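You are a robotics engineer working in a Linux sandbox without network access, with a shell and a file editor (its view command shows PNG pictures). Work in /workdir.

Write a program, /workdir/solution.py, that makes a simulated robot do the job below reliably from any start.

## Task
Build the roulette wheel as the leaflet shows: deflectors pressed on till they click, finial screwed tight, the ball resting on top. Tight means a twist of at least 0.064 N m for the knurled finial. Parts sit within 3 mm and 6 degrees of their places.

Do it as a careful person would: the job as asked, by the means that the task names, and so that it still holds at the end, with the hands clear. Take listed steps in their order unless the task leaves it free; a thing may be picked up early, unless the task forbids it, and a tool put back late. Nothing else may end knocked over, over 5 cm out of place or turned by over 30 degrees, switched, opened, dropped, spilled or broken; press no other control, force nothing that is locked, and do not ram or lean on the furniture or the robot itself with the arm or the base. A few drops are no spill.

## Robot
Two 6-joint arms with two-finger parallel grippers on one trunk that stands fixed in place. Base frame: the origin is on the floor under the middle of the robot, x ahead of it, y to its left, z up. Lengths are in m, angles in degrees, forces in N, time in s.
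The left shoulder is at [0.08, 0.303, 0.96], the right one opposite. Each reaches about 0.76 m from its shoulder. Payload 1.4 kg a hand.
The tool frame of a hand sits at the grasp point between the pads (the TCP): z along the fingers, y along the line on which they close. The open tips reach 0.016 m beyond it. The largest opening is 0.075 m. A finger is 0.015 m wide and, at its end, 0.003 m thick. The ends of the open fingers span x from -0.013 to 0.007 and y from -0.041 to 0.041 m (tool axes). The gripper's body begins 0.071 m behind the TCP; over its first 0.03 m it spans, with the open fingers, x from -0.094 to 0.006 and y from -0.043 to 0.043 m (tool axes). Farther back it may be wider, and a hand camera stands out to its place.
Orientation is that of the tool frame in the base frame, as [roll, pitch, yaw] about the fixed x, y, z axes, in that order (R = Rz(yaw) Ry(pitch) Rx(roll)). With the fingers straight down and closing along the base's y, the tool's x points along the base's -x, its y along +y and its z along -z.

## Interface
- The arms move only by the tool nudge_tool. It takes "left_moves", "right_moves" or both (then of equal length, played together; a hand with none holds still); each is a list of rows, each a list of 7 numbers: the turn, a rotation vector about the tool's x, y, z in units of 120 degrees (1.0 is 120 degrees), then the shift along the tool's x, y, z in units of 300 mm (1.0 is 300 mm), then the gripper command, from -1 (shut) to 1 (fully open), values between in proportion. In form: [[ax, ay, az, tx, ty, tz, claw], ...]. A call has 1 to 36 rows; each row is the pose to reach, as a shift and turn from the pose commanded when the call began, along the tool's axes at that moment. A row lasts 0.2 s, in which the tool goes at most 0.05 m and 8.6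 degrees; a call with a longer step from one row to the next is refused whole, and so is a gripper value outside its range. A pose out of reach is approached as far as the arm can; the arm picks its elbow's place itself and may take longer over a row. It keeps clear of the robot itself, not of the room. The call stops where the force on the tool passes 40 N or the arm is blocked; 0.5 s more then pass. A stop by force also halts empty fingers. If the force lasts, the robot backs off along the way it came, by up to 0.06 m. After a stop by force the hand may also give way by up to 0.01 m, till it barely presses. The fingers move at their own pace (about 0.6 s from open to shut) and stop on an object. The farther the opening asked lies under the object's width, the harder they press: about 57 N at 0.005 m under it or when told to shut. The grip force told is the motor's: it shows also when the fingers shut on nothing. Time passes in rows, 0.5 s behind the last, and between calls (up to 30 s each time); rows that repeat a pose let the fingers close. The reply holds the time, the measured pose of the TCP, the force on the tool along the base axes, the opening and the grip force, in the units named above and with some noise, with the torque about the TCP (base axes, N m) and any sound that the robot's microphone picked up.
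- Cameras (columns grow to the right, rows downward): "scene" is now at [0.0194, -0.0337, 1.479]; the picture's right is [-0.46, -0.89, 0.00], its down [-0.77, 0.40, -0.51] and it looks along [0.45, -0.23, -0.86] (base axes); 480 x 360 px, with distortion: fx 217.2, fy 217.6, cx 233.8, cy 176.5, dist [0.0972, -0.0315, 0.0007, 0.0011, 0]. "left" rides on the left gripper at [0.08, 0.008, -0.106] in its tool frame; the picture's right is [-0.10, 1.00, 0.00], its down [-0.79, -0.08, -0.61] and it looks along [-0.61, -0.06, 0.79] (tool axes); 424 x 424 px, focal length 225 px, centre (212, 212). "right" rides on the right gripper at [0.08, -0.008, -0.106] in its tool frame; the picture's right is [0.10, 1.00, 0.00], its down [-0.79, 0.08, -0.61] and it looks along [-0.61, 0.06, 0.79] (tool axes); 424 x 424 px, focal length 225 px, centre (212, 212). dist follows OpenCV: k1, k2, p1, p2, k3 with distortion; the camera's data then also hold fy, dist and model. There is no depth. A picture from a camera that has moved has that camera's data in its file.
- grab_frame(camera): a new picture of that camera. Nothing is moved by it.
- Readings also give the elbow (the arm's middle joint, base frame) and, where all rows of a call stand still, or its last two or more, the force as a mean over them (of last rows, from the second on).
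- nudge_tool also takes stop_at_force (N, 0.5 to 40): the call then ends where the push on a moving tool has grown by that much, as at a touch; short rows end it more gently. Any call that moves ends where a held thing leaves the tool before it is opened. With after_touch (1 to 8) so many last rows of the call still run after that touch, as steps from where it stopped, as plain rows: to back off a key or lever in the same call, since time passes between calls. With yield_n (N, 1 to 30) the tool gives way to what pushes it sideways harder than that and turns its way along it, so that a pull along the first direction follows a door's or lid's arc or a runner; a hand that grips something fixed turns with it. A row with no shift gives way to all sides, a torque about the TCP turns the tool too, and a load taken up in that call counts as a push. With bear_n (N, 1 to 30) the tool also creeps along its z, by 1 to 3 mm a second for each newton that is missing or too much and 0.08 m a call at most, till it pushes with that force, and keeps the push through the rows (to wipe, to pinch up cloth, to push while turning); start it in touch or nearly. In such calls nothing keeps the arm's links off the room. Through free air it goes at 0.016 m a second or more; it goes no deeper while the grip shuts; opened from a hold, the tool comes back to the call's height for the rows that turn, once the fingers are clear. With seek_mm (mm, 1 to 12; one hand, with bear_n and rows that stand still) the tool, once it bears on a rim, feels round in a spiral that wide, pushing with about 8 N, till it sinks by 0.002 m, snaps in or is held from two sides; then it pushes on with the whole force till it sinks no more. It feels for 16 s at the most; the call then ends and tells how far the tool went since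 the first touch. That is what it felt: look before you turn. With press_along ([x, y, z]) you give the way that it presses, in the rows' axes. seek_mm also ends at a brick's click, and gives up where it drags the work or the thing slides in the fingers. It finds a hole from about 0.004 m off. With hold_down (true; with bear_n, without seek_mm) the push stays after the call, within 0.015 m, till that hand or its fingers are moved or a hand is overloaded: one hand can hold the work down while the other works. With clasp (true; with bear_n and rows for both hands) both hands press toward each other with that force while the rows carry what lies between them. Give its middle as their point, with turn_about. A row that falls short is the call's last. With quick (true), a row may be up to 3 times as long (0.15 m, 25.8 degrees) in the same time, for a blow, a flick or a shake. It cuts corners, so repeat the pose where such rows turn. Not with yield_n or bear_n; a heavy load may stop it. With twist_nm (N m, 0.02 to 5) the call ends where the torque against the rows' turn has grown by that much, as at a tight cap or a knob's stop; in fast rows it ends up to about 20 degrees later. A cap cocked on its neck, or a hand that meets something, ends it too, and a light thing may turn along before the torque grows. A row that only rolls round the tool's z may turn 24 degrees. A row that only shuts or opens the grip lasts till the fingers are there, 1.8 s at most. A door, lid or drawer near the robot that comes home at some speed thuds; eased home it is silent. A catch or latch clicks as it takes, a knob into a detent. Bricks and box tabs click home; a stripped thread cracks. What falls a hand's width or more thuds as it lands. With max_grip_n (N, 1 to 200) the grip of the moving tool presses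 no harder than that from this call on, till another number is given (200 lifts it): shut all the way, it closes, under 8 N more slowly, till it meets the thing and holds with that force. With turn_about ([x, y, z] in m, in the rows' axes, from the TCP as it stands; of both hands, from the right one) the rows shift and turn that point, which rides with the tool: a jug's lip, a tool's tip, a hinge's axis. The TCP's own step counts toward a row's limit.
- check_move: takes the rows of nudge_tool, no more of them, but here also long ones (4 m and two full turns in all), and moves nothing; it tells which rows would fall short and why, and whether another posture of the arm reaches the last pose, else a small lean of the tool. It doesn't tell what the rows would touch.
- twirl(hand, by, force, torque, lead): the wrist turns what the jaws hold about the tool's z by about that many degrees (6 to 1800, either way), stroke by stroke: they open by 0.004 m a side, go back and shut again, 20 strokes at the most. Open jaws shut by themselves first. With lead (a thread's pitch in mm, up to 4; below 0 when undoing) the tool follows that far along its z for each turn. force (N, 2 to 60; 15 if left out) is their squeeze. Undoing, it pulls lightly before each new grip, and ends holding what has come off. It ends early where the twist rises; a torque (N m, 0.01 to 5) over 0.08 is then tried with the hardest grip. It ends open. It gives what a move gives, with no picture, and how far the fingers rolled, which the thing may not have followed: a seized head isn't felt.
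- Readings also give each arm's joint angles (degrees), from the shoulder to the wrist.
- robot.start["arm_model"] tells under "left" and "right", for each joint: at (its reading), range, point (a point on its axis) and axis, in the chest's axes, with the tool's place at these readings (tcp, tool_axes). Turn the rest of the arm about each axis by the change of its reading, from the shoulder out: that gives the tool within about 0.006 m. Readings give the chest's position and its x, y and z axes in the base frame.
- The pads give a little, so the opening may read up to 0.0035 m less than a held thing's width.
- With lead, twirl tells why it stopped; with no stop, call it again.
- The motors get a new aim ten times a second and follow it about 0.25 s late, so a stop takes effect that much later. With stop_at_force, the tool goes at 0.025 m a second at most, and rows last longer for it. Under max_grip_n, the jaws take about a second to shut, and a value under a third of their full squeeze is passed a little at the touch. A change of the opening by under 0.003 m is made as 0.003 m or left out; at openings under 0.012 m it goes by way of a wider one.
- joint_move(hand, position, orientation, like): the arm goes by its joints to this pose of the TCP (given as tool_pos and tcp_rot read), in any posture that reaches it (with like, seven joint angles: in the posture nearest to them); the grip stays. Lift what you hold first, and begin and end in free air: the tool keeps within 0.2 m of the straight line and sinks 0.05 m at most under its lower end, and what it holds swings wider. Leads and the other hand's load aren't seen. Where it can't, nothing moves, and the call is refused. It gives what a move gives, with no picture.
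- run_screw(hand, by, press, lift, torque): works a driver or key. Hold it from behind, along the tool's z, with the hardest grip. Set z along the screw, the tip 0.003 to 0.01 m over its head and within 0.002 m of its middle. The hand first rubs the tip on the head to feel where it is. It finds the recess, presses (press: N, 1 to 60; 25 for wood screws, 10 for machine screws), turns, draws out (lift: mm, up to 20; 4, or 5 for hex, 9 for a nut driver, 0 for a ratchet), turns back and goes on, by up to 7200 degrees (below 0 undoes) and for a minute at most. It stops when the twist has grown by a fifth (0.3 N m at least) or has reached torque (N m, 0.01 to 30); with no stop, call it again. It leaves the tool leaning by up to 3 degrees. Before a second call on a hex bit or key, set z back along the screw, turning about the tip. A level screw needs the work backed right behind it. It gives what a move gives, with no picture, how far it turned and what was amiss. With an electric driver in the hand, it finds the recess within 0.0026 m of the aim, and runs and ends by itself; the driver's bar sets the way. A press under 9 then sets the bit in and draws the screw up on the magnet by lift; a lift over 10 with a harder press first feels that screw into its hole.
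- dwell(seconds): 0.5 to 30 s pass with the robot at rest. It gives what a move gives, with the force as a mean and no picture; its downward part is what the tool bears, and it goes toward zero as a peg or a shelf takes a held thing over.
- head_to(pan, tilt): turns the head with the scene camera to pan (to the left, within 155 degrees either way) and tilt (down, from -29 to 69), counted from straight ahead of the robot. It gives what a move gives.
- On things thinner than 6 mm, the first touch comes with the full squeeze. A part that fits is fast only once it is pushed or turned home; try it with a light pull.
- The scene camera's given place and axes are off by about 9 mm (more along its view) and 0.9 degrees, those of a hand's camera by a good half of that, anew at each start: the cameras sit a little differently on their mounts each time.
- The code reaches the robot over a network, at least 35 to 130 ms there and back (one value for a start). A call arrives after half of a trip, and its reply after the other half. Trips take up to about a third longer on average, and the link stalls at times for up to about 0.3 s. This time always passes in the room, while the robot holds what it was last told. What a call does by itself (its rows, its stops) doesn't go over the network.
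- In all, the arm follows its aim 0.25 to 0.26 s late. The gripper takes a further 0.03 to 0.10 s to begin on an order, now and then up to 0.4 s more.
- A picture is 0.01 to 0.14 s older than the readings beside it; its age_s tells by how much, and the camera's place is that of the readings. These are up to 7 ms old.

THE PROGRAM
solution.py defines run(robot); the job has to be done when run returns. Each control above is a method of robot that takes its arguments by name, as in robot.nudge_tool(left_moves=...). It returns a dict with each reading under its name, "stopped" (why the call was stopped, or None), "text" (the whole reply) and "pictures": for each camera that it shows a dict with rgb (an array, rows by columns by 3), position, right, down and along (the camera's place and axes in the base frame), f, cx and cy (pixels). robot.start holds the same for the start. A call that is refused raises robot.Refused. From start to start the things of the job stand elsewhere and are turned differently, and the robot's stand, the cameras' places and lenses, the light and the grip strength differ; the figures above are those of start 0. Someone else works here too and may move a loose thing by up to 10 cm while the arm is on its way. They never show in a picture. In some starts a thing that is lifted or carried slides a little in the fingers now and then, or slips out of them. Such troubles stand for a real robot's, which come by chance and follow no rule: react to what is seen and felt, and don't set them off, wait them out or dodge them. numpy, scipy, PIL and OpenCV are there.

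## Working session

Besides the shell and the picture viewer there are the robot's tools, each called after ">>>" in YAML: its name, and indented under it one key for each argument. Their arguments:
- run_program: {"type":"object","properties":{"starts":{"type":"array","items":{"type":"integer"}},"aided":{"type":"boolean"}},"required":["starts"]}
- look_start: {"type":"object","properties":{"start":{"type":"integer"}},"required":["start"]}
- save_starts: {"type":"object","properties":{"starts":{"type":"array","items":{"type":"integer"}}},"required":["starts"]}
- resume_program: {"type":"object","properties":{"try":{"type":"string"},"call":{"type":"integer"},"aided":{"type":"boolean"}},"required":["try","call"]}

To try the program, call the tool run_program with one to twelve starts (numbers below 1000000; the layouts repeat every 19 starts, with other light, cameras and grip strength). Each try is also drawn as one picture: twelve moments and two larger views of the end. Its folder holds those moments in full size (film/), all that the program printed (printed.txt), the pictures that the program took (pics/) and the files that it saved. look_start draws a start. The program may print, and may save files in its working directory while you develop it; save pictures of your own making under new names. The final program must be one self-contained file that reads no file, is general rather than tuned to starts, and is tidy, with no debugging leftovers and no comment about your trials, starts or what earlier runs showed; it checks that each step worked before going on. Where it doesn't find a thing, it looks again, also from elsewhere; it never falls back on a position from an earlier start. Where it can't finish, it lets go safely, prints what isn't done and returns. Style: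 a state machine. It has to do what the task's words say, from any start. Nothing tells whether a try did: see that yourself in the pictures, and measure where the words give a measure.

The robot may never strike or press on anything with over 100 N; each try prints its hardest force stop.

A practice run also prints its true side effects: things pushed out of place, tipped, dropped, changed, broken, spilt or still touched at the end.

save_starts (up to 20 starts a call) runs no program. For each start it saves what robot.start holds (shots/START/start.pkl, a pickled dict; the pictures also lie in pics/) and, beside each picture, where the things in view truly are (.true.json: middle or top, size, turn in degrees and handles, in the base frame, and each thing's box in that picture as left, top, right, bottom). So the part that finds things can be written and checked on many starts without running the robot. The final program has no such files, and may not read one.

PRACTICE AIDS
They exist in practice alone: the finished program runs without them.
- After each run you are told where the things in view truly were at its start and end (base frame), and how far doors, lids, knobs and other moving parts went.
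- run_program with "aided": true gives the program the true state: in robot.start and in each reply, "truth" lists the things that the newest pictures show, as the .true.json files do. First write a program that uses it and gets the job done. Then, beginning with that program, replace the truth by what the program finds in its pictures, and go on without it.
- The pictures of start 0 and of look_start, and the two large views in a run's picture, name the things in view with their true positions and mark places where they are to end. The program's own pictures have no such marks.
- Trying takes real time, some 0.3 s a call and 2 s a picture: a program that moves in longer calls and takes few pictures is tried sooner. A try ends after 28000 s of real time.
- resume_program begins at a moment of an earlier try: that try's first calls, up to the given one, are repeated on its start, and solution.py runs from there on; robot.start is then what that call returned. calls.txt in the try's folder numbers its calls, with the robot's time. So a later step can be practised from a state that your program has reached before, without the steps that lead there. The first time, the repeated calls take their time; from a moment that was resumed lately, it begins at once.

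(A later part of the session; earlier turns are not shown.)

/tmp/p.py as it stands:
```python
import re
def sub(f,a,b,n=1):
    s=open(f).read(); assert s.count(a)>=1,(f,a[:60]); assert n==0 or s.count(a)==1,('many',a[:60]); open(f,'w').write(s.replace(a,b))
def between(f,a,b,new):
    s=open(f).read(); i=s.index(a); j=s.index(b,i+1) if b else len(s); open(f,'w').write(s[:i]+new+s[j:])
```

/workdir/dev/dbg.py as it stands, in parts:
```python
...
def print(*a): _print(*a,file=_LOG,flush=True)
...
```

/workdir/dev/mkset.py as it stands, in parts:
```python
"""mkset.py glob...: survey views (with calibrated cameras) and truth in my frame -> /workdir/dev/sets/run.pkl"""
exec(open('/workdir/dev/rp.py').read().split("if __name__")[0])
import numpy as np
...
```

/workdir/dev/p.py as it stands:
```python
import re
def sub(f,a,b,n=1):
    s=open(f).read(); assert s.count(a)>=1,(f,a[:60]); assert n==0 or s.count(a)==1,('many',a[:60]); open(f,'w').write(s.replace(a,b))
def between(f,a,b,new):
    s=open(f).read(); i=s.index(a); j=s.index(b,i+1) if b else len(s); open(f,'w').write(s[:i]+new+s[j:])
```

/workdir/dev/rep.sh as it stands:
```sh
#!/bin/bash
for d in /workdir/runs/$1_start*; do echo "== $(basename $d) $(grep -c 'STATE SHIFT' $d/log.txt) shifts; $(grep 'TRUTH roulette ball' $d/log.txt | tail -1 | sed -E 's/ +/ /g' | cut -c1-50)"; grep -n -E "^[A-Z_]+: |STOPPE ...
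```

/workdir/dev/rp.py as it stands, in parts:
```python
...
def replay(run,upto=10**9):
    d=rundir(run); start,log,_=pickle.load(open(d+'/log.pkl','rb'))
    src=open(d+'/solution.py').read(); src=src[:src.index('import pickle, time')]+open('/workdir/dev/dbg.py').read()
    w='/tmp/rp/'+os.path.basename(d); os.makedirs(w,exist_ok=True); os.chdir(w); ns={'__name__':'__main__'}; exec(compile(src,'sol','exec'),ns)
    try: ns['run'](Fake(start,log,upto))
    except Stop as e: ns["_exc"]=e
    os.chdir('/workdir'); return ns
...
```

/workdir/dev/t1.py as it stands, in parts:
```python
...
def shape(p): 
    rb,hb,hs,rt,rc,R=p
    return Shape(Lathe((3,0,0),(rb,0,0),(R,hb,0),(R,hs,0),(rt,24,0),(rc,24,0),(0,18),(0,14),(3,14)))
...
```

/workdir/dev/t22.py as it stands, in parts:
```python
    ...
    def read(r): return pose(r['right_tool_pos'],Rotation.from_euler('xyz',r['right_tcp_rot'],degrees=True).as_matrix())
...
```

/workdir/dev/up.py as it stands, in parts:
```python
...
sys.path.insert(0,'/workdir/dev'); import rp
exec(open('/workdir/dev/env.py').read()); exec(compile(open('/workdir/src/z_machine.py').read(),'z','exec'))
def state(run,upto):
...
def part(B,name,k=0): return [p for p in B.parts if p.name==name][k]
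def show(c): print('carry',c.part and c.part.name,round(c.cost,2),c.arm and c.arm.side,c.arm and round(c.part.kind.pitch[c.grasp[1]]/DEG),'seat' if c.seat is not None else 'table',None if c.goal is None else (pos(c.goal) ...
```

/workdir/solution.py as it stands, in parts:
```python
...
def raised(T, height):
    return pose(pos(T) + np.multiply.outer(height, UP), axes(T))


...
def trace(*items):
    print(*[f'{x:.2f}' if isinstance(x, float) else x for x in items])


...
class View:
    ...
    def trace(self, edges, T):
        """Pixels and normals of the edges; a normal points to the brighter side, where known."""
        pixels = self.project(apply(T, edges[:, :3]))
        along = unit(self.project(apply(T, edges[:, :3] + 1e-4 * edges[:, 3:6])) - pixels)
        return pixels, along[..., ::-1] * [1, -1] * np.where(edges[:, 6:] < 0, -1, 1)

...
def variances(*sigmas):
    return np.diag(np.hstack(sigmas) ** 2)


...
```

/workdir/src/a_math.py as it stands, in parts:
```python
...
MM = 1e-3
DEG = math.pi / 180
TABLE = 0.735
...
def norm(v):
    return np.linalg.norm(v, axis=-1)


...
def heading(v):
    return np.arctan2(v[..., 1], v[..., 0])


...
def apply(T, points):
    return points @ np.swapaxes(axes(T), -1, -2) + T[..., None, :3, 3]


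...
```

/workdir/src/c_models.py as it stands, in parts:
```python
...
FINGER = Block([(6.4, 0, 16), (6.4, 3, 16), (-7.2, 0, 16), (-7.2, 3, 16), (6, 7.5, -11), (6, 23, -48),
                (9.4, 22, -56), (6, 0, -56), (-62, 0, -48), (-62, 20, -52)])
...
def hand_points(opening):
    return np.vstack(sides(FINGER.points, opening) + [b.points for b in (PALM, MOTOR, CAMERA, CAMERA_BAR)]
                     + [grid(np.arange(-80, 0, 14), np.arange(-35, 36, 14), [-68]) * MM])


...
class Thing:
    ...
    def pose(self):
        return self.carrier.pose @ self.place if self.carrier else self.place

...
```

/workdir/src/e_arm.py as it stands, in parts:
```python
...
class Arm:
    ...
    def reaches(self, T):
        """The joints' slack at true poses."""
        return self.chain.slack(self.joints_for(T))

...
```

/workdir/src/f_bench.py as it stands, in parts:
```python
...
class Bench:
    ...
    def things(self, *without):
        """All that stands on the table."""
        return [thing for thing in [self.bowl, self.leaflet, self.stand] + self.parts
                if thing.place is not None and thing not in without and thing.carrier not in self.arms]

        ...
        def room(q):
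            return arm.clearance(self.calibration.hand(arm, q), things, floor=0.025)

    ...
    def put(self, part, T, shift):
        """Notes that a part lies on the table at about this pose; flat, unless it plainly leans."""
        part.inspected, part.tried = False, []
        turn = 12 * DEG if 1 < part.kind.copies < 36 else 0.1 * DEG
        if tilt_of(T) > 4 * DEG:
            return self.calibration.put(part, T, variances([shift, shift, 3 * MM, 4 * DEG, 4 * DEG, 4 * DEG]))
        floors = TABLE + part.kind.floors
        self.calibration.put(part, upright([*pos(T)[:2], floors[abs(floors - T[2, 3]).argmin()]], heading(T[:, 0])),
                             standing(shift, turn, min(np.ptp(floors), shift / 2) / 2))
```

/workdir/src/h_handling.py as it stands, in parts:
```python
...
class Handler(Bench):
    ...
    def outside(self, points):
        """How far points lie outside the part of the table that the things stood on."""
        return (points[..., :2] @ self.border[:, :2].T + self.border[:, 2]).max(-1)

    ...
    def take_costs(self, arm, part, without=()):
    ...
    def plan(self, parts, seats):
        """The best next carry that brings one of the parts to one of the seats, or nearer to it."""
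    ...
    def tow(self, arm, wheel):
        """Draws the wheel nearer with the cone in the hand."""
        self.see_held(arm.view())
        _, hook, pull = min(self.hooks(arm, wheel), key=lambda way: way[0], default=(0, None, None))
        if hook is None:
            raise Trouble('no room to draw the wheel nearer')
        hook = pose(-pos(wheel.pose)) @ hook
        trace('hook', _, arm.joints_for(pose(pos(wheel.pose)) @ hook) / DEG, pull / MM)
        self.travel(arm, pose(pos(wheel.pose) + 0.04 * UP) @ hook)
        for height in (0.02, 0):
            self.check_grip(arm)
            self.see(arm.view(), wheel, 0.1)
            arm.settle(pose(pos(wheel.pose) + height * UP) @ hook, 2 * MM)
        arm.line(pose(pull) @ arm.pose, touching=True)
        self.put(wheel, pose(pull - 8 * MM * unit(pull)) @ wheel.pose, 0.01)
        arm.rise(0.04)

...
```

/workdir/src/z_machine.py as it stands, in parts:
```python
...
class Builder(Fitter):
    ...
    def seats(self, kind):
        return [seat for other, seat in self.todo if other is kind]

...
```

```bash
cd /workdir; dev/rep.sh 066; grep -H SCR runs/066_start*/log.txt | cut -c1-150; grep -n -E "collar" runs/066_start5/log.txt | cut -c1-130 | tail -42; grep -n -B12 -A3 "STATE SHIFT" runs/066_start13/log.txt | cut -c1-130
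```

```text
== 066_start1 0 shifts;  TRUTH roulette ball [ 0. 0. 143.] yaw -13.0 tilt 
477:PICK: the bearing does not show under the hand
485:The bearing is not where it seemed to be.
== 066_start13 1 shifts;  TRUTH roulette ball [ 0. 0. 143.] yaw 26.0 tilt 5
456:   STOPPED stopped in row 16 (left hand): the arm was blocked; the commanded pose is now th call 361
== 066_start4 0 shifts;  TRUTH roulette ball [ 0. 0. 143.] yaw -55.0 tilt 
== 066_start5 0 shifts; 
635:PICK: the collar does not show under the hand
646:PICK: the collar does not show under the hand
655:The collar is not where it seemed to be.
runs/066_start1/log.txt:SCR trouble the collar does not show under the hand
runs/066_start1/log.txt:SCR no way spacer
runs/066_start1/log.txt:SCR fresh
runs/066_start13/log.txt:SCR cross handle [0.452, 0.197, 0.74] 26.0 0
runs/066_start13/log.txt:SCR red collar [0.45, 0.172, 0.743] 94.0 34
runs/066_start13/log.txt:SCR no way spacer
runs/066_start13/log.txt:SCR fresh
runs/066_start4/log.txt:SCR cross handle [0.594, -0.045, 0.74] 119.0 0
runs/066_start4/log.txt:SCR red collar [0.568, -0.045, 0.743] -106.0 32
runs/066_start4/log.txt:SCR white spacer [0.35, -0.622, 0.745] -44.0 90
runs/066_start4/log.txt:SCR fresh
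runs/066_start5/log.txt:SCR cross handle [0.449, 0.101, 0.74] 134.0 0
runs/066_start5/log.txt:SCR red collar [0.423, 0.096, 0.744] 117.0 40
runs/066_start5/log.txt:SCR trouble no free way for the hand
runs/066_start5/log.txt:SCR fresh
185:see collar 0.70 37 0.51 [ 1.27  7.64 -7.86 -0.59  0.17  0.08] #125
186:see collar 0.66 49 2.37 [ 2.9   0.17  0.23  3.44 -1.66 -0.93] #119
187:see collar 0.61 35 0.97 [ 3.09  1.05 -1.57  2.54 -0.29  0.18] #127
188:see collar 0.41 29 2.29 [ 19.37  21.02 -17.74  -2.73   0.22  -0.22] #111
189:try collar [0.43 0.09 0.74] 45.45 [True, False, False] #139
192:see collar 0.67 69 2.78 [-0.29 -0.3   6.26  0.14 -0.05 -0.01] #142
193:found collar [0.43 0.1  0.74] 0.00 #142
528:see collar 0.71 34 0.08 [ 0.48  0.81 -1.07 -0.33 -0.3  -0.01] #435
596:see collar 0.91 42 3.38 [ 3.12  2.54 -5.01  0.44  0.25 -0.04] #519
627:carry collar 1.73 right 21.00 seat [0.  0.  0.1] #555
629:see collar 0.47 67 16.83 [ 1.39 -4.54 -4.1  -0.65  0.64 -0.34] #558
630:see collar 0.62 74 21.18 [-3.95 -7.09  0.51 -0.44  1.63  0.03] #560
632:carry collar 1.71 right 17.00 seat [0.  0.  0.1] #560
634:see collar 0.52 76 15.96 [ 1.44 -4.81 -1.11  0.66  1.18 -0.35] #563
635:PICK: the collar does not show under the hand
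638:carry collar inf None None table None #564
640:see collar 0.46 67 12.13 [ 1.56 -3.91 -2.81  0.04 -0.35 -0.3 ] #566
641:see collar 0.64 75 16.24 [-3.59 -5.95  0.69 -0.08  1.86  0.04] #568
643:carry collar 1.83 right -3.00 seat [0.  0.  0.1] #568
645:see collar 0.43 73 48.06 [-3.32 -4.98  4.61  0.26 -0.34 -0.28] #571
646:PICK: the collar does not show under the hand
649:carry collar inf None None table None #572
651:see collar 0.45 69 10.33 [ 1.55 -3.71 -2.05 -0.21  0.84 -0.3 ] #575
652:nudged collar #577
653:see collar 0.00 69 18.52 [-3.31 -3.72 -8.49 -4.01  1.94 -0.  ] #577
654:see collar 0.28 66 11.75 [  1.92 -11.52  -7.52   0.05   0.49  -0.05] #579
655:The collar is not where it seemed to be.
666:see collar 0.97 37 0.63 [ 1.87  3.02 -5.67 -1.04  0.03 -0.13] #581
667:see collar 0.92 44 4.87 [ 4.14 -4.49 -3.32  1.16  0.01 -2.4 ] #593
668:try collar [0.42 0.09 0.74] 89.68 [True] #593
671:see collar 1.12 53 0.07 [ 0.54  0.57 -1.13 -0.22  0.   -0.28] #596
672:found collar [0.42 0.09 0.74] 90.04 #596
674:carry collar inf None None table None #596
676:see collar 0.81 68 4.34 [ 3.83  2.11 -1.67  1.11 -0.21 -1.16] #599
755:see collar 0.79 42 0.38 [ 1.4  -0.65 -4.36  0.64 -0.01 -0.12] #667
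756:see collar 0.76 23 2.25 [ 6.79 -4.12 -5.73  1.25 -0.18  0.8 ] #682
757:try collar [0.43 0.09 0.74] 93.66 [True] #700
760:see collar 0.99 52 0.14 [ 0.49 -0.26 -1.86  0.33 -0.01  0.02] #703
761:found collar [0.43 0.09 0.74] 92.27 #703
763:carry collar inf None None table None #703
765:see collar 0.93 52 0.59 [ 1.13  0.18 -1.34  0.25 -0.06 -0.31] #705
817:Not done: collar, finial, ball
457-lower 0.00 [-1.09  0.43 -0.66] [-2.3  1.2  2.8] snap stopped in row 16 (left hand): the arm was blocked; the commanded pose is
458-STATE VERIFY 11 489.80 cpu 148 #364
459-see bowl 1.29 111 5.13 [-0.05 -2.    0.63 -0.25  0.09 -0.1 ] #365
460-height deflector 0.80 0.50 0.00 #365
461-  TRUTH diamond deflector [ -0.   103.24  55.  ] yaw 180.0 tilt 0
462-  TRUTH diamond deflector [-103.94   -0.71   55.  ] yaw 180.0 tilt 0
463-STATE CHOOSE 10 489.80 cpu 148 #365
464-carry deflector inf None None table None #365
465-STATE INSPECT 10 489.80 cpu 148 #365
466-see deflector 0.46 89 2.21 [ 1.56 -0.27 -2.78 -0.83 -0.83 -0.11] #367
467-see turret 1.43 140 0.97 [-0.36  0.28  0.04  0.31 -0.21 -0.03] #367
468-STATE CHOOSE 10 489.80 cpu 149 #367
469:STATE SHIFT_BOWL 10 489.80 cpu 150 #367
470-see bowl 1.34 120 1.77 [-0.83  2.    1.02  0.32  0.03  0.08] #371
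471-see bowl 1.29 106 0.45 [-0.5   0.09 -0.12 -0.08  0.03  0.  ] #373
472-shift [-35.64 -12.97  -0.  ] 15.00 [0.  1.5 2.4] 0.00 #375
```

```bash
cd /workdir && python3 - <<'E'
exec(open('dev/p.py').read())
sub('dev/rp.py',"src=src[:src.index('import pickle, time')]+open('/workdir/dev/dbg.py').read()","src=src if 'class Again' in src else src[:src.index('import pickle, time')]+open('/workdir/dev/dbg.py').read()")
E
cat > /tmp/t.py <<'E'
exec(open('/workdir/dev/up.py').read())
np.set_printoptions(linewidth=200,suppress=True,precision=3)
B=state('066_start5',599)
p=part(B,'collar'); k=p.kind
print(p.pose, B.outside(p.centre), [(t.name,round(norm(t.centre-p.centre)*1e3)) for t in B.things(p) if norm(t.centre-p.centre)<0.15])
print([[(round(k.pitch[c]/DEG),round(B.take_costs(a,p)[:,c].min(),1)) for c in np.flatnonzero(np.isfinite(B.take_costs(a,p)).any(0))] for a in B.arms])
show(B.plan([p],B.seats(k)))
E
OMP_NUM_THREADS=1 timeout 570 python3 /tmp/t.py; python3 dev/ov.py 066_start5 60 142:collar 558:collar 563:collar 599:collar
```

```text
Traceback (most recent call last):
  File "/tmp/t.py", line 5, in <module>
    print(p.pose, B.outside(p.centre), [(t.name,round(norm(t.centre-p.centre)*1e3)) for t in B.things(p) if norm(t.centre-p.centre)<0.15])
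                            ^^^^^^^^
  File "/workdir/src/c_models.py", line 82, in centre
    return apply(self.pose, self.shape.centre[None])[0]
           ~~~~~^^^^^^^^^^^^^^^^^^^^^^^^^^^^^^^^^^^^
  File "/workdir/src/a_math.py", line 79, in apply
    return points @ np.swapaxes(axes(T), -1, -2) + T[..., None, :3, 3]
                                ~~~~^^^
  File "/workdir/src/a_math.py", line 70, in axes
    return T[..., :3, :3]
           ~^^^^^^^^^^^^^
TypeError: 'NoneType' object is not subscriptable
```

View /workdir/pics/z.png

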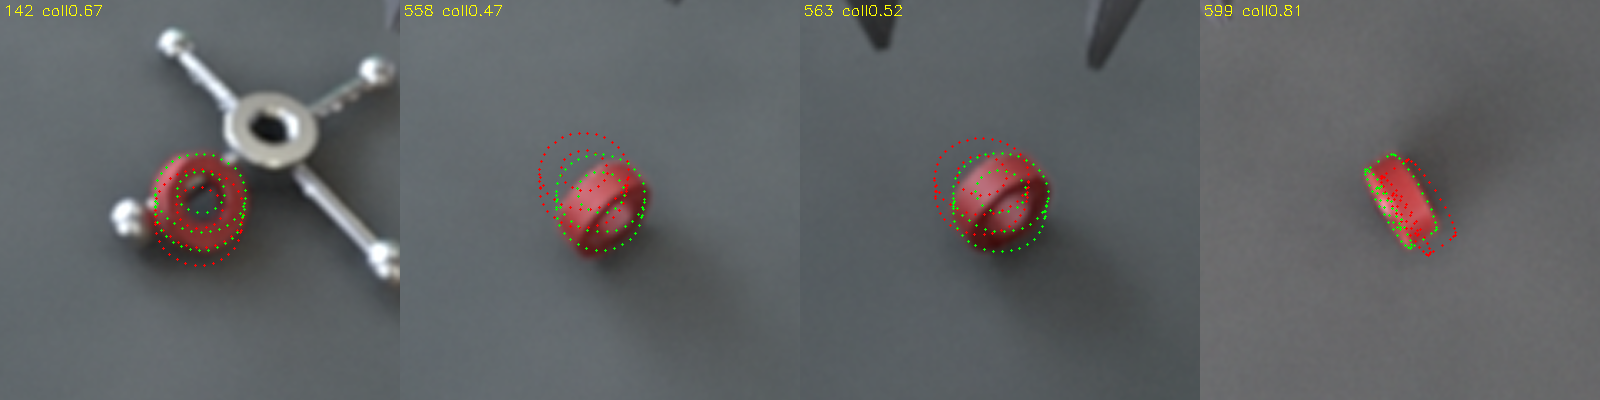

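```bash
cd /workdir && sed -i 's/,599)/,598)/' /tmp/t.py && OMP_NUM_THREADS=1 timeout 570 python3 /tmp/t.py
```

```text
[[-0.   -1.    0.02  0.42]
 [-0.    0.02  1.    0.08]
 [-1.    0.   -0.    0.74]
 [ 0.    0.    0.    1.  ]] -0.020908380555508255 []
[[], []]
carry None inf None None table None
```

```bash
cd /workdir && cat >> /tmp/t.py <<'E'
print(p.pose[2,3]-TABLE, apply(p.pose,p.shape.points)[:,2].min()-TABLE)
hands=p.pose@k.grasps; pitch,slope=np.arctan2(-hands[...,2,0],-hands[...,2,2]),abs(hands[...,2,1])
u=(abs(pitch-12*DEG)<52*DEG)&(slope<0.1)
for i,c in zip(*np.nonzero(u)):
    h=hands[i,c]; pts=apply(h,hand_points(0.032))
    print(i,round(k.pitch[c]/DEG),'pitch',round(pitch[i,c]/DEG),'yaw',round(heading(-h[:,0])/DEG),[round(a.reaches(h)/DEG) for a in B.arms],'room',B.room(h[None],0.032,B.things(p))/MM,'low',(pts[:,2].min()-TABLE)/MM,'out',B.outside(pts[2*len(FINGER.points):][pts[2*len(FINGER.points):,2]<TABLE+B.RAIL]).max(initial=-1))
E
OMP_NUM_THREADS=1 timeout 570 python3 /tmp/t.py
```

```text
[[-0.    -1.     0.02   0.425]
 [-0.001  0.02   1.     0.083]
 [-1.     0.    -0.001  0.74 ]
 [ 0.     0.     0.     1.   ]] -0.020908380555508255 []
[[], []]
carry None inf None None table None
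0.004713106118127253 -0.0052921265239721516
0 53 pitch -37 yaw 89 [-99, 16] room [-90.793] low -1.43550587482133 out 0.11579303199111787
0 57 pitch -33 yaw 89 [-90, 15] room [-83.948] low -0.8527362479686662 out 0.10894789711662421
0 61 pitch -29 yaw 89 [-80, 14] room [-79.159] low -0.24285827338343946 out 0.10415901405262444
0 75 pitch -15 yaw 89 [-48, 9] room [-29.528] low -2.9527594527479772 out -1.0
0 90 pitch 0 yaw 89 [-24, 3] room [-12.951] low -1.2950723068230197 out -1.0
0 105 pitch 15 yaw 89 [19, -3] room [-27.381] low -2.7380932229710275 out -1.0
0 120 pitch 30 yaw 89 [48, -12] room [-36.838] low -3.683831664351156 out -1.0
18 -35 pitch 55 yaw -91 [-116, 35] room [-110.787] low -2.9942824782207556 out 0.1357871183778595
18 -31 pitch 59 yaw -91 [-126, 31] room [-146.056] low -14.605605106636776 out 0.13591382743774735
18 -27 pitch 63 yaw -91 [-136, 27] room [-267.546] low -26.754624884001153 out 0.13520962451985644
18 -90 pitch 0 yaw -91 [-17, 42] room [-12.945] low -1.29446528990651 out -1.0
18 -70 pitch 20 yaw -91 [-24, 56] room [-31.197] low -3.119699455033431 out -1.0
18 -50 pitch 40 yaw -91 [-73, 51] room [-90.981] low -4.000509378435546 out 0.11598080771800962
```

```bash
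cd /workdir && python3 - <<'E'
exec(open('dev/p.py').read())
sub('src/f_bench.py','''            return self.calibration.put(part, T, variances([shift, shift, 3 * MM, 4 * DEG, 4 * DEG, 4 * DEG]))''',
'''            T = raised(T, TABLE - apply(T, part.shape.points)[:, 2].min())
            return self.calibration.put(part, T, variances([shift, shift, 2 * MM, 4 * DEG, 4 * DEG, 4 * DEG]))''')
sub('src/h_handling.py',"        trace('hook', _, arm","        trace('hook', arm")
E
cat > mk.sh <<'E'
#!/bin/bash
# usage: mk.sh [dev files...]   builds solution.py; without arguments, the final one
cd /workdir
if [ $# -eq 0 ]; then
  cat $(ls src/[a-z]_*.py | grep -v a_trace) | grep -v -E '^\s+trace\(' > solution.py
else
  cat src/[a-z]_*.py > solution.py
  for f in "$@"; do cat dev/$f.py >> solution.py; done
fi
python3 -m py_compile solution.py && wc -l solution.py
E
./mk.sh; cat dev/names.py; python3 dev/names.py; python3 -m pyflakes solution.py 2>&1 | head; awk 'length>120{print FILENAME": "FNR": "length}' solution.py; grep -n "trace" solution.py; grep -n -i -E "trial|earlier|start [0-9]|truth|pickle|open\(" solution.py
```

```text
2406 solution.py
"""undefined globals and unknown self attributes in solution.py"""
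import ast,builtins,sys,re
src=open('/workdir/solution.py').read(); T=ast.parse(src)
defined=set(dir(builtins))
for n in ast.walk(T):
    if isinstance(n,(ast.FunctionDef,ast.ClassDef)): defined.add(n.name)
    elif isinstance(n,ast.alias): defined.add((n.asname or n.name).split('.')[0])
    elif isinstance(n,ast.Name) and isinstance(n.ctx,ast.Store): defined.add(n.id)
    elif isinstance(n,ast.arg): defined.add(n.arg)
    elif isinstance(n,ast.ExceptHandler) and n.name: defined.add(n.name)
    elif isinstance(n,ast.Attribute) and isinstance(n.ctx,ast.Store): defined.add(n.attr)
for n in ast.walk(T):
    if isinstance(n,ast.Name) and n.id not in defined: print('undefined',n.id,n.lineno)
    if isinstance(n,ast.Attribute) and isinstance(n.value,ast.Name) and n.value.id in('self','arm','carry','part','kind','view') and n.attr not in defined: print('attr',n.value.id,n.attr,n.lineno)
for n in ast.walk(T):
    if isinstance(n,ast.FunctionDef) and len(re.findall(r'\b'+n.name+r'\b',src))==1 and not n.name.startswith(('on_','__')): print('unused',n.name)
for k,l in enumerate(src.split('\n'),1):
    if len(l)>120 and 'trace(' not in l and k<len(src[:src.find('import pickle, time')].split('\n')): print('long',k)
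python3.13: No module named pyflakes
663:    def trace(self, edges, T):
675:        return self.agreement(*self.trace(edges, T), blur).sum(-1) / max(len(edges), 1)
678:        normals = self.trace(edges, T)[1]
699:        pixels, normals = self.trace(edges, T)
746:    blur = float(np.clip(view.focal * math.sqrt(np.trace(covariance[:2, :2])) / norm(view.eye - pos(prior)) / 5, 1, 3))
```

```bash
cd /workdir && python3 - <<'E'
import ast,re
src=open('solution.py').read(); T=ast.parse(src)
loads={n.id for n in ast.walk(T) if isinstance(n,ast.Name) and isinstance(n.ctx,ast.Load)}|{n.attr for n in ast.walk(T) if isinstance(n,ast.Attribute) and isinstance(n.ctx,ast.Load)}
for n in ast.walk(T):
    if isinstance(n,ast.Name) and isinstance(n.ctx,ast.Store) and n.id not in loads: print('never read',n.id,n.lineno)
    if isinstance(n,ast.Attribute) and isinstance(n.ctx,ast.Store) and n.attr not in loads: print('attr never read',n.attr,n.lineno)
for f in ast.walk(T):
    if isinstance(f,ast.FunctionDef):
        L={n.id for n in ast.walk(f) if isinstance(n,ast.Name) and isinstance(n.ctx,ast.Load)}
        S={n.id for n in ast.walk(f) if isinstance(n,ast.Name) and isinstance(n.ctx,ast.Store)}|{a.arg for a in f.args.args}
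        u=S-L-{'_','self'}
        if u: print(f.name,f.lineno,u)
E
head -22 solution.py; sed -n '/^# -* the state machine/,/def on_start/p' solution.py; grep -n "self.robot\.\|robot.start" solution.py
```

```text
never read _ 884
never read _ 1120
never read _ 1163
never read _ 1198
never read _ 1948
never read _ 2107
never read _ 2165
never read _ 1923
never read _ 2075
never read _ 1250
never read _ 909
never read _ 723
never read _ 2261
edges 295 {'eye'}
edges 323 {'eye'}
"""Builds the roulette wheel of the leaflet.

Lengths are in metres and angles in radians.  A pose is a 4 x 4 matrix; "true" poses are those in
the table's frame, as the cameras measure them, "read" poses those that the motors report.
"""
import math
from dataclasses import dataclass
from enum import Enum

import cv2
import numpy as np
from scipy.spatial import ConvexHull, KDTree
from scipy.spatial.transform import Rotation

MM = 1e-3
DEG = math.pi / 180
TABLE = 0.735
PLATE_CORNER = np.array([0.16, 0.44, 0.85])    # of the plate on which the arms stand
UP = np.array([0.0, 0.0, 1.0])


# ------------------------------------------------------------------------------------ geometry
# ---------------------------------------------------------------------------- the state machine

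State = Enum('State', 'START FIND_BOWL SURVEY CHOOSE SEARCH INSPECT SHIFT_BOWL PICK TOW SET_DOWN FIT VERIFY '
                      'RECOVER FINISH END')


class Builder(Fitter):
    """Each state is the method of its name, and gives the next state."""
    ORDER = 'spacer', 'bearing', 'wheel', 'cone', 'turret', 'cross', 'collar', 'finial', 'ball'
    MOST_TROUBLES, MOST_CARRIES = 8, 12

    def __init__(self, robot):
        super().__init__(robot)
        pegs = [('deflector', PEG_RADIUS * level(angle)) for angle in QUARTERS]
        self.todo = [(KINDS[name], pose(place + KINDS[name].seat * UP))
                     for name, place in pegs + [(name, 0) for name in self.ORDER]]
        self.fitted = []
        self.carry = None
        self.troubles = self.carries = self.searches = 0

    def run(self):
        state = State.START
        while state is not State.END:
            try:
                state = getattr(self, 'on_' + state.name.lower())()
            except (Trouble, self.robot.Refused, ValueError) as trouble:
                print(f'{state.name}: {trouble}')
                self.troubles += 1
                state = State.RECOVER if self.troubles < 2 * self.MOST_TROUBLES else State.END
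        print('Not done: ' + ', '.join(kind.name for kind, _ in self.todo) if self.todo else 'The wheel is built.')

    def on_start(self):
1085:        self.chain = Chain(np.add(robot.start['chest position'], [0.06, 0.3 * self.sign, 0]))
1087:        self.take(robot.start)
1091:        self.mount = self.first_mount = inv(self.read) @ camera_of(robot.start['pictures'][side])
1136:            self.take(self.robot.nudge_tool(**{self.side + '_moves': rows.tolist()}, **options))
1224:        return HandView(self, self.robot.grab_frame(camera=self.side)['pictures'][self.side])
1422:        self.robot.head_to(pan=float(pan), tilt=float(tilt))
1423:        return head_view(self.robot.grab_frame(camera='scene')['pictures']['scene'])
1428:        first = self.robot.start['head pan, tilt'][0]
2257:            except (Trouble, self.robot.Refused, ValueError) as trouble:
```

```bash
cd /workdir && python3 - <<'E'
exec(open('dev/p.py').read())
sub('src/a_math.py','''"""Builds the roulette wheel of the leaflet.

''','''"""Builds the roulette wheel of the leaflet.

The hands' cameras find each thing by fitting its shape to the edges in their pictures, and the same
looks correct the arms' readings.  A state machine (Builder, at the end) takes the parts in the
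leaflet's order: it inspects one, picks it, fits it by sight and touch, and looks that it is home.

''')
sub('src/z_machine.py','"""Each state is the method of its name, and gives the next state."""','"""Each state has its method on_<name>, which gives the next state."""')
E
./mk.sh; python3 dev/names.py; cp -r src dev/bak/s050; md5sum solution.py
```

```text
2410 solution.py
66c658573af589ab94e2a57befd1e0bc  solution.py
```

>>> run_program:
  starts: [96,97,103,106,110]

```text
start 96: the program ran to its end; ended at 1109 s after 660 calls; force stops 0; side effects: none; picture: runs/067_start96/film.png
truly, at the start (base frame, m): roulette bowl middle [0.393, -0.383, 0.797], turned -93.0 degrees; ball bearing middle [0.295, -0.694, 0.74], turned 114.0 degrees; numbered wheel middle [0.45, -0.681, 0.752], turned -89.0 degrees; wooden cone middle [0.556, -0.096, 0.755], turned 133.0 degrees; brass turret middle [0.492, 0.017, 0.747], turned -102.0 degrees; cross handle middle [0.532, -0.16, 0.741], turned -102.0 degrees; red collar middle [0.507, 0.053, 0.738], turned 150.0 degrees; roulette ball middle [0.262, -0.577, 0.753], turned -104.0 degrees; knurled finial middle [0.385, -0.049, 0.747], turned -178.0 degrees; diamond deflector middle [0.411, -0.189, 0.74], turned -124.0 degrees; diamond deflector middle [0.393, 0.051, 0.74], turned 53.0 degrees; diamond deflector middle [0.374, -0.143, 0.74], turned 102.0 degrees; ball stand middle [0.262, -0.577, 0.741], turned -104.0 degrees; brown chip carrier middle [0.506, 0.67, 0.87], turned -60.0 degrees; price card middle [0.672, 0.545, 0.837], turned -60.0 degrees
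truly, at the end (base frame, m): roulette bowl middle [0.393, -0.383, 0.797], turned -93.0 degrees; numbered wheel middle [0.393, -0.383, 0.782], turned -92.0 degrees; wooden cone middle [0.392, -0.382, 0.789], turned -29.0 degrees; brass turret middle [0.392, -0.383, 0.816], turned -174.0 degrees; cross handle middle [0.392, -0.383, 0.834], turned 178.0 degrees; red collar middle [0.392, -0.383, 0.843], turned 69.0 degrees; roulette ball middle [0.393, -0.383, 0.878], turned -108.0 degrees; knurled finial middle [0.393, -0.383, 0.86], turned 130.0 degrees; diamond deflector middle [0.289, -0.378, 0.79], turned 87.0 degrees; diamond deflector middle [0.496, -0.387, 0.79], turned -92.0 degrees; diamond deflector middle [0.388, -0.487, 0.79], turned -93.0 degrees; ball stand middle [0.262, -0.578, 0.741], turned -104.0 degrees
The wheel is built.

start 97: the program ran to its end; ended at 1588 s after 877 calls; force stops 0; side effects: none; picture: runs/067_start97/film.png
truly, at the start (base frame, m): roulette bowl middle [0.535, 0.003, 0.797], turned -45.0 degrees; white spacer middle [0.704, -0.256, 0.741], turned 141.0 degrees; ball bearing middle [0.602, -0.245, 0.74], turned 100.0 degrees; numbered wheel middle [0.789, -0.128, 0.752], turned -52.0 degrees; wooden cone middle [0.316, 0.107, 0.749], turned -19.0 degrees; brass turret middle [0.508, 0.237, 0.747], turned -134.0 degrees; cross handle middle [0.447, 0.208, 0.74], turned -48.0 degrees; red collar middle [0.393, 0.105, 0.738], turned -134.0 degrees; roulette ball middle [0.672, -0.193, 0.753], turned -46.0 degrees; knurled finial middle [0.272, 0.349, 0.747], turned -32.0 degrees; diamond deflector middle [0.389, 0.294, 0.74], turned 169.0 degrees; diamond deflector middle [0.406, 0.15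, 0.74], turned 99.0 degrees; diamond deflector middle [0.286, 0.235, 0.74], turned -167.0 degrees; diamond deflector middle [0.353, 0.249, 0.74], turned 111.0 degrees; roulette leaflet middle [0.679, 0.302, 0.868], turned -47.0 degrees
truly, at the end (base frame, m): roulette bowl middle [0.535, 0.003, 0.797], turned -45.0 degrees; numbered wheel middle [0.535, 0.003, 0.782], turned -45.0 degrees; wooden cone middle [0.536, 0.003, 0.789], turned -65.0 degrees; brass turret middle [0.535, 0.002, 0.816], turned -159.0 degrees; cross handle middle [0.535, 0.003, 0.834], turned -43.0 degrees; red collar middle [0.535, 0.002, 0.843], turned -127.0 degrees; roulette ball middle [0.535, 0.003, 0.878], turned -23.0 degrees; knurled finial middle [0.535, 0.003, 0.86], turned -139.0 degrees; diamond deflector middle [0.461, 0.076, 0.79], turned 135.0 degrees; diamond deflector middle [0.461, -0.071, 0.79], turned 135.0 degrees; diamond deflector middle [0.608, -0.071, 0.79], turned 137.0 degrees; diamond deflector middle [0.608, 0.076, 0.79], turned 135.0 degrees
The wheel is built.

start 103: the program ran to its end; ended at 1532 s after 875 calls; force stops 0; side effects: none; picture: runs/067_start103/film.png
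truly, at the start (base frame, m): roulette bowl middle [0.425, -0.33, 0.797], turned -90.0 degrees; white spacer middle [0.314, -0.624, 0.741], turned 161.0 degrees; ball bearing middle [0.322, -0.503, 0.74], turned 180.0 degrees; numbered wheel middle [0.526, -0.684, 0.752], turned -3.0 degrees; wooden cone middle [0.364, -0.064, 0.749], turned -120.0 degrees; brass turret middle [0.505, 0.145, 0.754], turned -130.0 degrees; cross handle middle [0.482, 0.141, 0.74], turned -163.0 degrees; red collar middle [0.551, -0.038, 0.738], turned 138.0 degrees; roulette ball middle [0.374, -0.513, 0.753], turned -61.0 degrees; knurled finial middle [0.464, -0.119, 0.747], turned -117.0 degrees; diamond deflector middle [0.548, -0.085, 0.74], turned -164.0 degrees; diamond deflector middle [0.59, -0.201, 0.74], turned 108.0 degrees; diamond deflector middle [0.507, 0.007, 0.74], turned -85.0 degrees; ball stand middle [0.374, -0.513, 0.741], turned -61.0 degrees
truly, at the end (base frame, m): roulette bowl middle [0.425, -0.33, 0.797], turned -90.0 degrees; numbered wheel middle [0.425, -0.33, 0.782], turned -90.0 degrees; wooden cone middle [0.425, -0.33, 0.789], turned -161.0 degrees; brass turret middle [0.425, -0.33, 0.816], turned 115.0 degrees; cross handle middle [0.425, -0.33, 0.834], turned 91.0 degrees; knurled finial middle [0.425, -0.33, 0.86], turned -148.0 degrees; diamond deflector middle [0.425, -0.434, 0.79], turned 91.0 degrees; diamond deflector middle [0.321, -0.33, 0.79], turned 91.0 degrees; diamond deflector middle [0.425, -0.226, 0.79], turned -89.0 degrees; ball stand middle [0.374, -0.513, 0.741], turned -61.0 degrees
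The wheel is built.

start 106: the program ran to its end; ended at 1347 s after 813 calls; force stops 0; side effects: none; picture: runs/067_start106/film.png
truly, at the start (base frame, m): roulette bowl middle [0.375, -0.33, 0.797], turned -90.0 degrees; white spacer middle [0.281, -0.501, 0.741], turned -170.0 degrees; ball bearing middle [0.271, -0.556, 0.74], turned -18.0 degrees; numbered wheel middle [0.468, -0.676, 0.752], turned -174.0 degrees; wooden cone middle [0.386, -0.095, 0.756], turned -162.0 degrees; brass turret middle [0.542, -0.062, 0.752], turned 176.0 degrees; cross handle middle [0.509, -0.111, 0.741], turned -78.0 degrees; red collar middle [0.421, 0.001, 0.738], turned -93.0 degrees; roulette ball middle [0.334, -0.535, 0.753], turned -101.0 degrees; knurled finial middle [0.346, 0.056, 0.747], turned -32.0 degrees; diamond deflector middle [0.511, -0.014, 0.74], turned -155.0 degrees; diamond deflector middle [0.47, 0.117, 0.74], turned -30.0 degrees; diamond deflector middle [0.443, 0.039, 0.74], turned 10.0 degrees; ball stand middle [0.334, -0.535, 0.741], turned -101.0 degrees; brown chip carrier middle [0.506, 0.72, 0.87], turned -60.0 degrees
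truly, at the end (base frame, m): roulette bowl middle [0.375, -0.33, 0.797], turned -90.0 degrees; numbered wheel middle [0.375, -0.33, 0.782], turned -90.0 degrees; wooden cone middle [0.375, -0.33, 0.789], turned 117.0 degrees; brass turret middle [0.375, -0.33, 0.816], turned 90.0 degrees; cross handle middle [0.375, -0.33, 0.834], turned 180.0 degrees; red collar middle [0.375, -0.33, 0.843], turned -153.0 degrees; roulette ball middle [0.375, -0.33, 0.878], turned -54.0 degrees; knurled finial middle [0.375, -0.33, 0.86], turned -100.0 degrees; diamond deflector middle [0.479, -0.33, 0.79], turned 91.0 degrees; diamond deflector middle [0.271, -0.33, 0.79], turned -89.0 degrees; diamond deflector middle [0.375, -0.434, 0.79], turned -91.0 degrees; diamond deflector middle [0.375, -0.226, 0.79], turned 89.0 degrees; ball stand middle [0.334, -0.535, 0.741], turned -101.0 degrees
PICK: the deflector does not show under the hand
The deflector is not where it seemed to be.
The wheel is built.

start 110: the program ran to its end; ended at 1271 s after 741 calls; force stops 0; side effects: none; picture: runs/067_start110/film.png
truly, at the start (base frame, m): roulette bowl middle [0.375, -0.38, 0.797], turned -90.0 degrees; white spacer middle [0.338, -0.559, 0.741], turned -76.0 degrees; ball bearing middle [0.298, -0.679, 0.74], turned -31.0 degrees; numbered wheel middle [0.444, -0.718, 0.752], turned -168.0 degrees; wooden cone middle [0.325, -0.126, 0.749], turned -59.0 degrees; brass turret middle [0.523, -0.015, 0.747], turned 5.0 degrees; cross handle middle [0.514, -0.18, 0.74], turned -100.0 degrees; red collar middle [0.407, 0.037, 0.738], turned 24.0 degrees; roulette ball middle [0.296, -0.596, 0.753], turned -97.0 degrees; knurled finial middle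 [0.551, -0.179, 0.748], turned -53.0 degrees; diamond deflector middle [0.575, -0.087, 0.74], turned 179.0 degrees; diamond deflector middle [0.44, -0.081, 0.74], turned 49.0 degrees; diamond deflector middle [0.352, 0.048, 0.74], turned -29.0 degrees; diamond deflector middle [0.599, -0.192, 0.74], turned 121.0 degrees; ball stand middle [0.296, -0.596, 0.741], turned -97.0 degrees; brown chip carrier middle [0.506, 0.67, 0.87], turned -60.0 degrees
truly, at the end (base frame, m): roulette bowl middle [0.375, -0.38, 0.797], turned -90.0 degrees; numbered wheel middle [0.375, -0.38, 0.782], turned -90.0 degrees; wooden cone middle [0.375, -0.38, 0.789], turned -169.0 degrees; brass turret middle [0.375, -0.38, 0.816], turned -168.0 degrees; cross handle middle [0.375, -0.38, 0.834], turned -89.0 degrees; red collar middle [0.375, -0.38, 0.843], turned -85.0 degrees; roulette ball middle [0.375, -0.38, 0.878], turned -107.0 degrees; knurled finial middle [0.375, -0.38, 0.86], turned 159.0 degrees; diamond deflector middle [0.375, -0.276, 0.79], turned -90.0 degrees; diamond deflector middle [0.271, -0.38, 0.79], turned -89.0 degrees; diamond deflector middle [0.375, -0.484, 0.79], turned -90.0 degrees; diamond deflector middle [0.479, -0.38, 0.79], turned -90.0 degrees; ball stand middle [0.295, -0.597, 0.741], turned -97.0 degrees
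PICK: the deflector does not show under the hand
PICK: the fingers did not close on the turret
The turret is not where it seemed to be.
The wheel is built.
```

```bash
cd /workdir; md5sum solution.py; ls runs/067_start103 runs/067_start103/film; ls runs/067_start103/pics | tail -4; tail -8 runs/067_start103/calls.txt | cut -c1-200; grep -c . runs/067_start103/calls.txt; grep -i -m5 -E "snap|click|heard" runs/067_start103/calls.txt | cut -c1-200
```

```text
66c658573af589ab94e2a57befd1e0bc  solution.py
runs/067_start103:
calls.txt
film
film.png
pics
printed.txt
solution.py

runs/067_start103/film:
00_0s.png
01_33s.png
02_79s.png
03_183s.png
04_258s.png
05_369s.png
06_510s.png
07_702s.png
08_915s.png
09_1139s.png
10_1336s.png
11_1532s.png
923_right.json
923_right.png
931_right.json
931_right.png
868 1522.9 s nudge_tool
869 1523.7 s nudge_tool
870 1524.5 s nudge_tool
871 1525.3 s nudge_tool
872 1526.5 s nudge_tool
873 1528.5 s nudge_tool
874 1528.5 s grab_frame
875 1532.2 s nudge_tool
875
```

View /workdir/runs/067_start103/film.png

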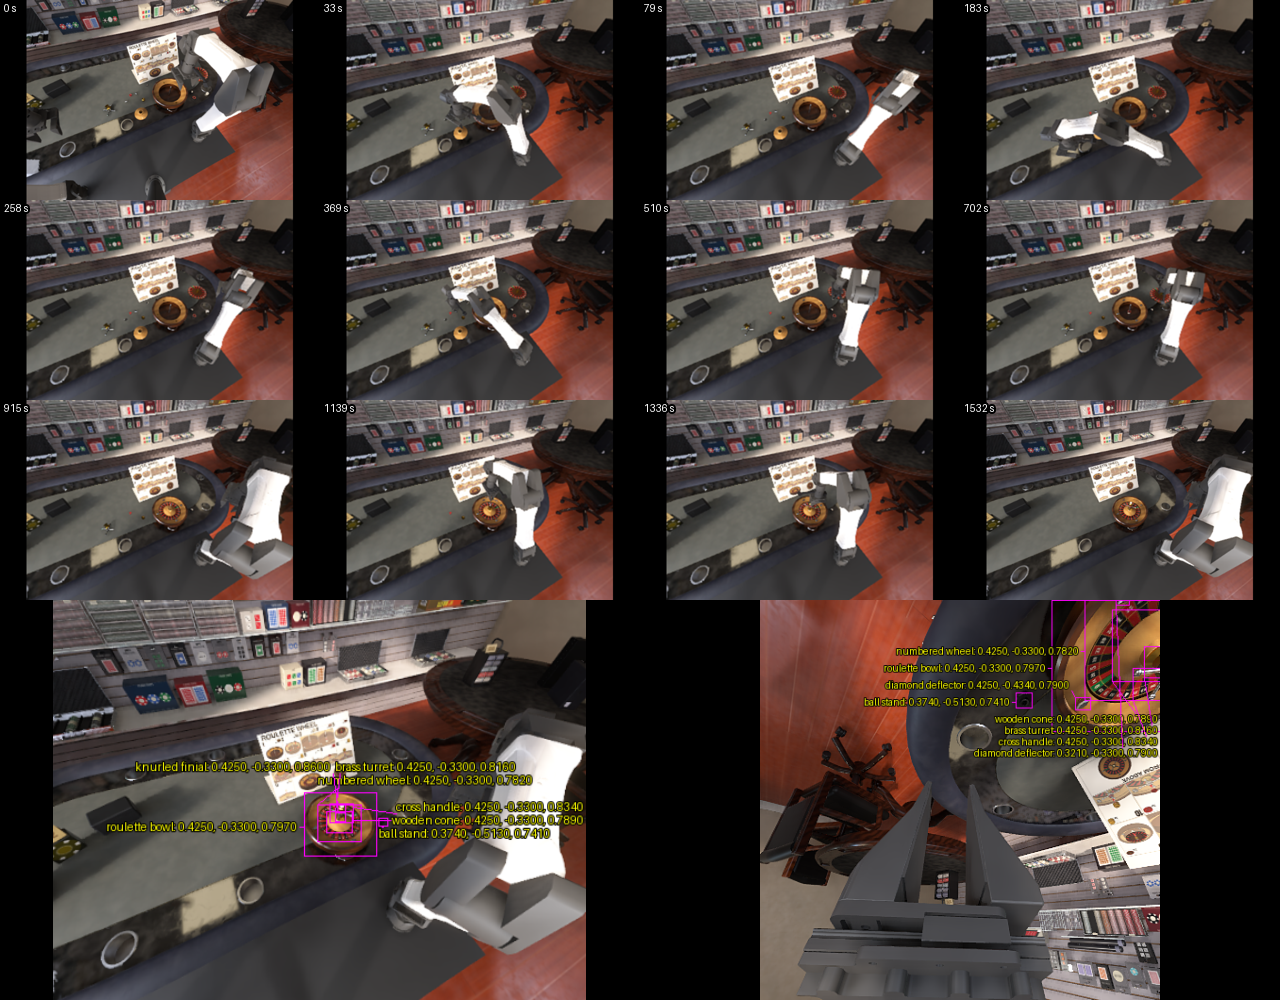

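```bash
cd /workdir && cat > dev/ends.py <<'E'
import sys,glob,cv2,numpy as np,os,re
L=[]
for r in sys.argv[1:]:
  for d in sorted(glob.glob(f'/workdir/runs/{r}_start*'),key=lambda d:int(d.split('start')[-1])):
    f=max([f for f in glob.glob(d+'/pics/*.png') if 'scene' not in f],key=lambda f:int(os.path.basename(f).split('_')[0]))
    a=cv2.resize(cv2.imread(f)[124:424,62:362],(400,400),interpolation=cv2.INTER_CUBIC); cv2.putText(a,d.split('/')[-1],(3,15),0,0.5,(0,255,255))
    b=cv2.imread(sorted(glob.glob(d+'/film/*.png'))[-1]); L.append(a)
while len(L)%5 and len(L)>5: L.append(0*L[0])
cv2.imwrite('/workdir/pics/z.png',np.vstack([np.hstack(L[i:i+5]) for i in range(0,len(L),5)]))
E
python3 dev/ends.py 067
```

```text
(no output)
```

View /workdir/pics/z.png

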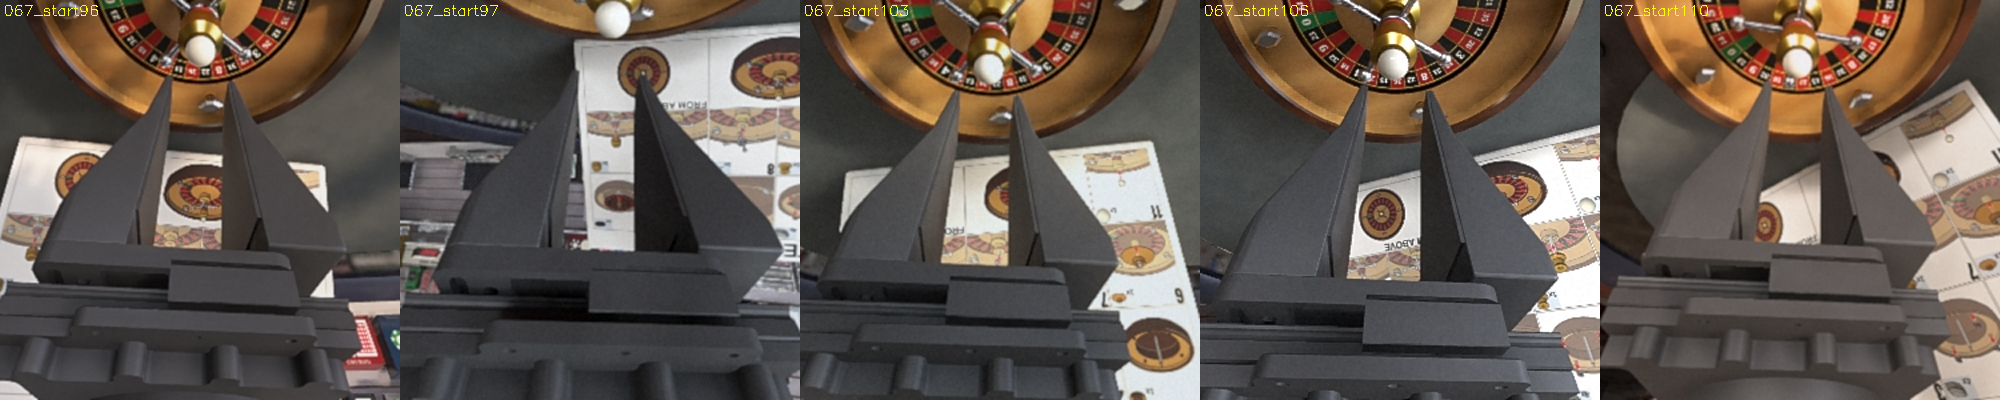

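```bash
cd /workdir && md5sum solution.py && wc -l solution.py
```

```text
66c658573af589ab94e2a57befd1e0bc  solution.py
2410 solution.py
```

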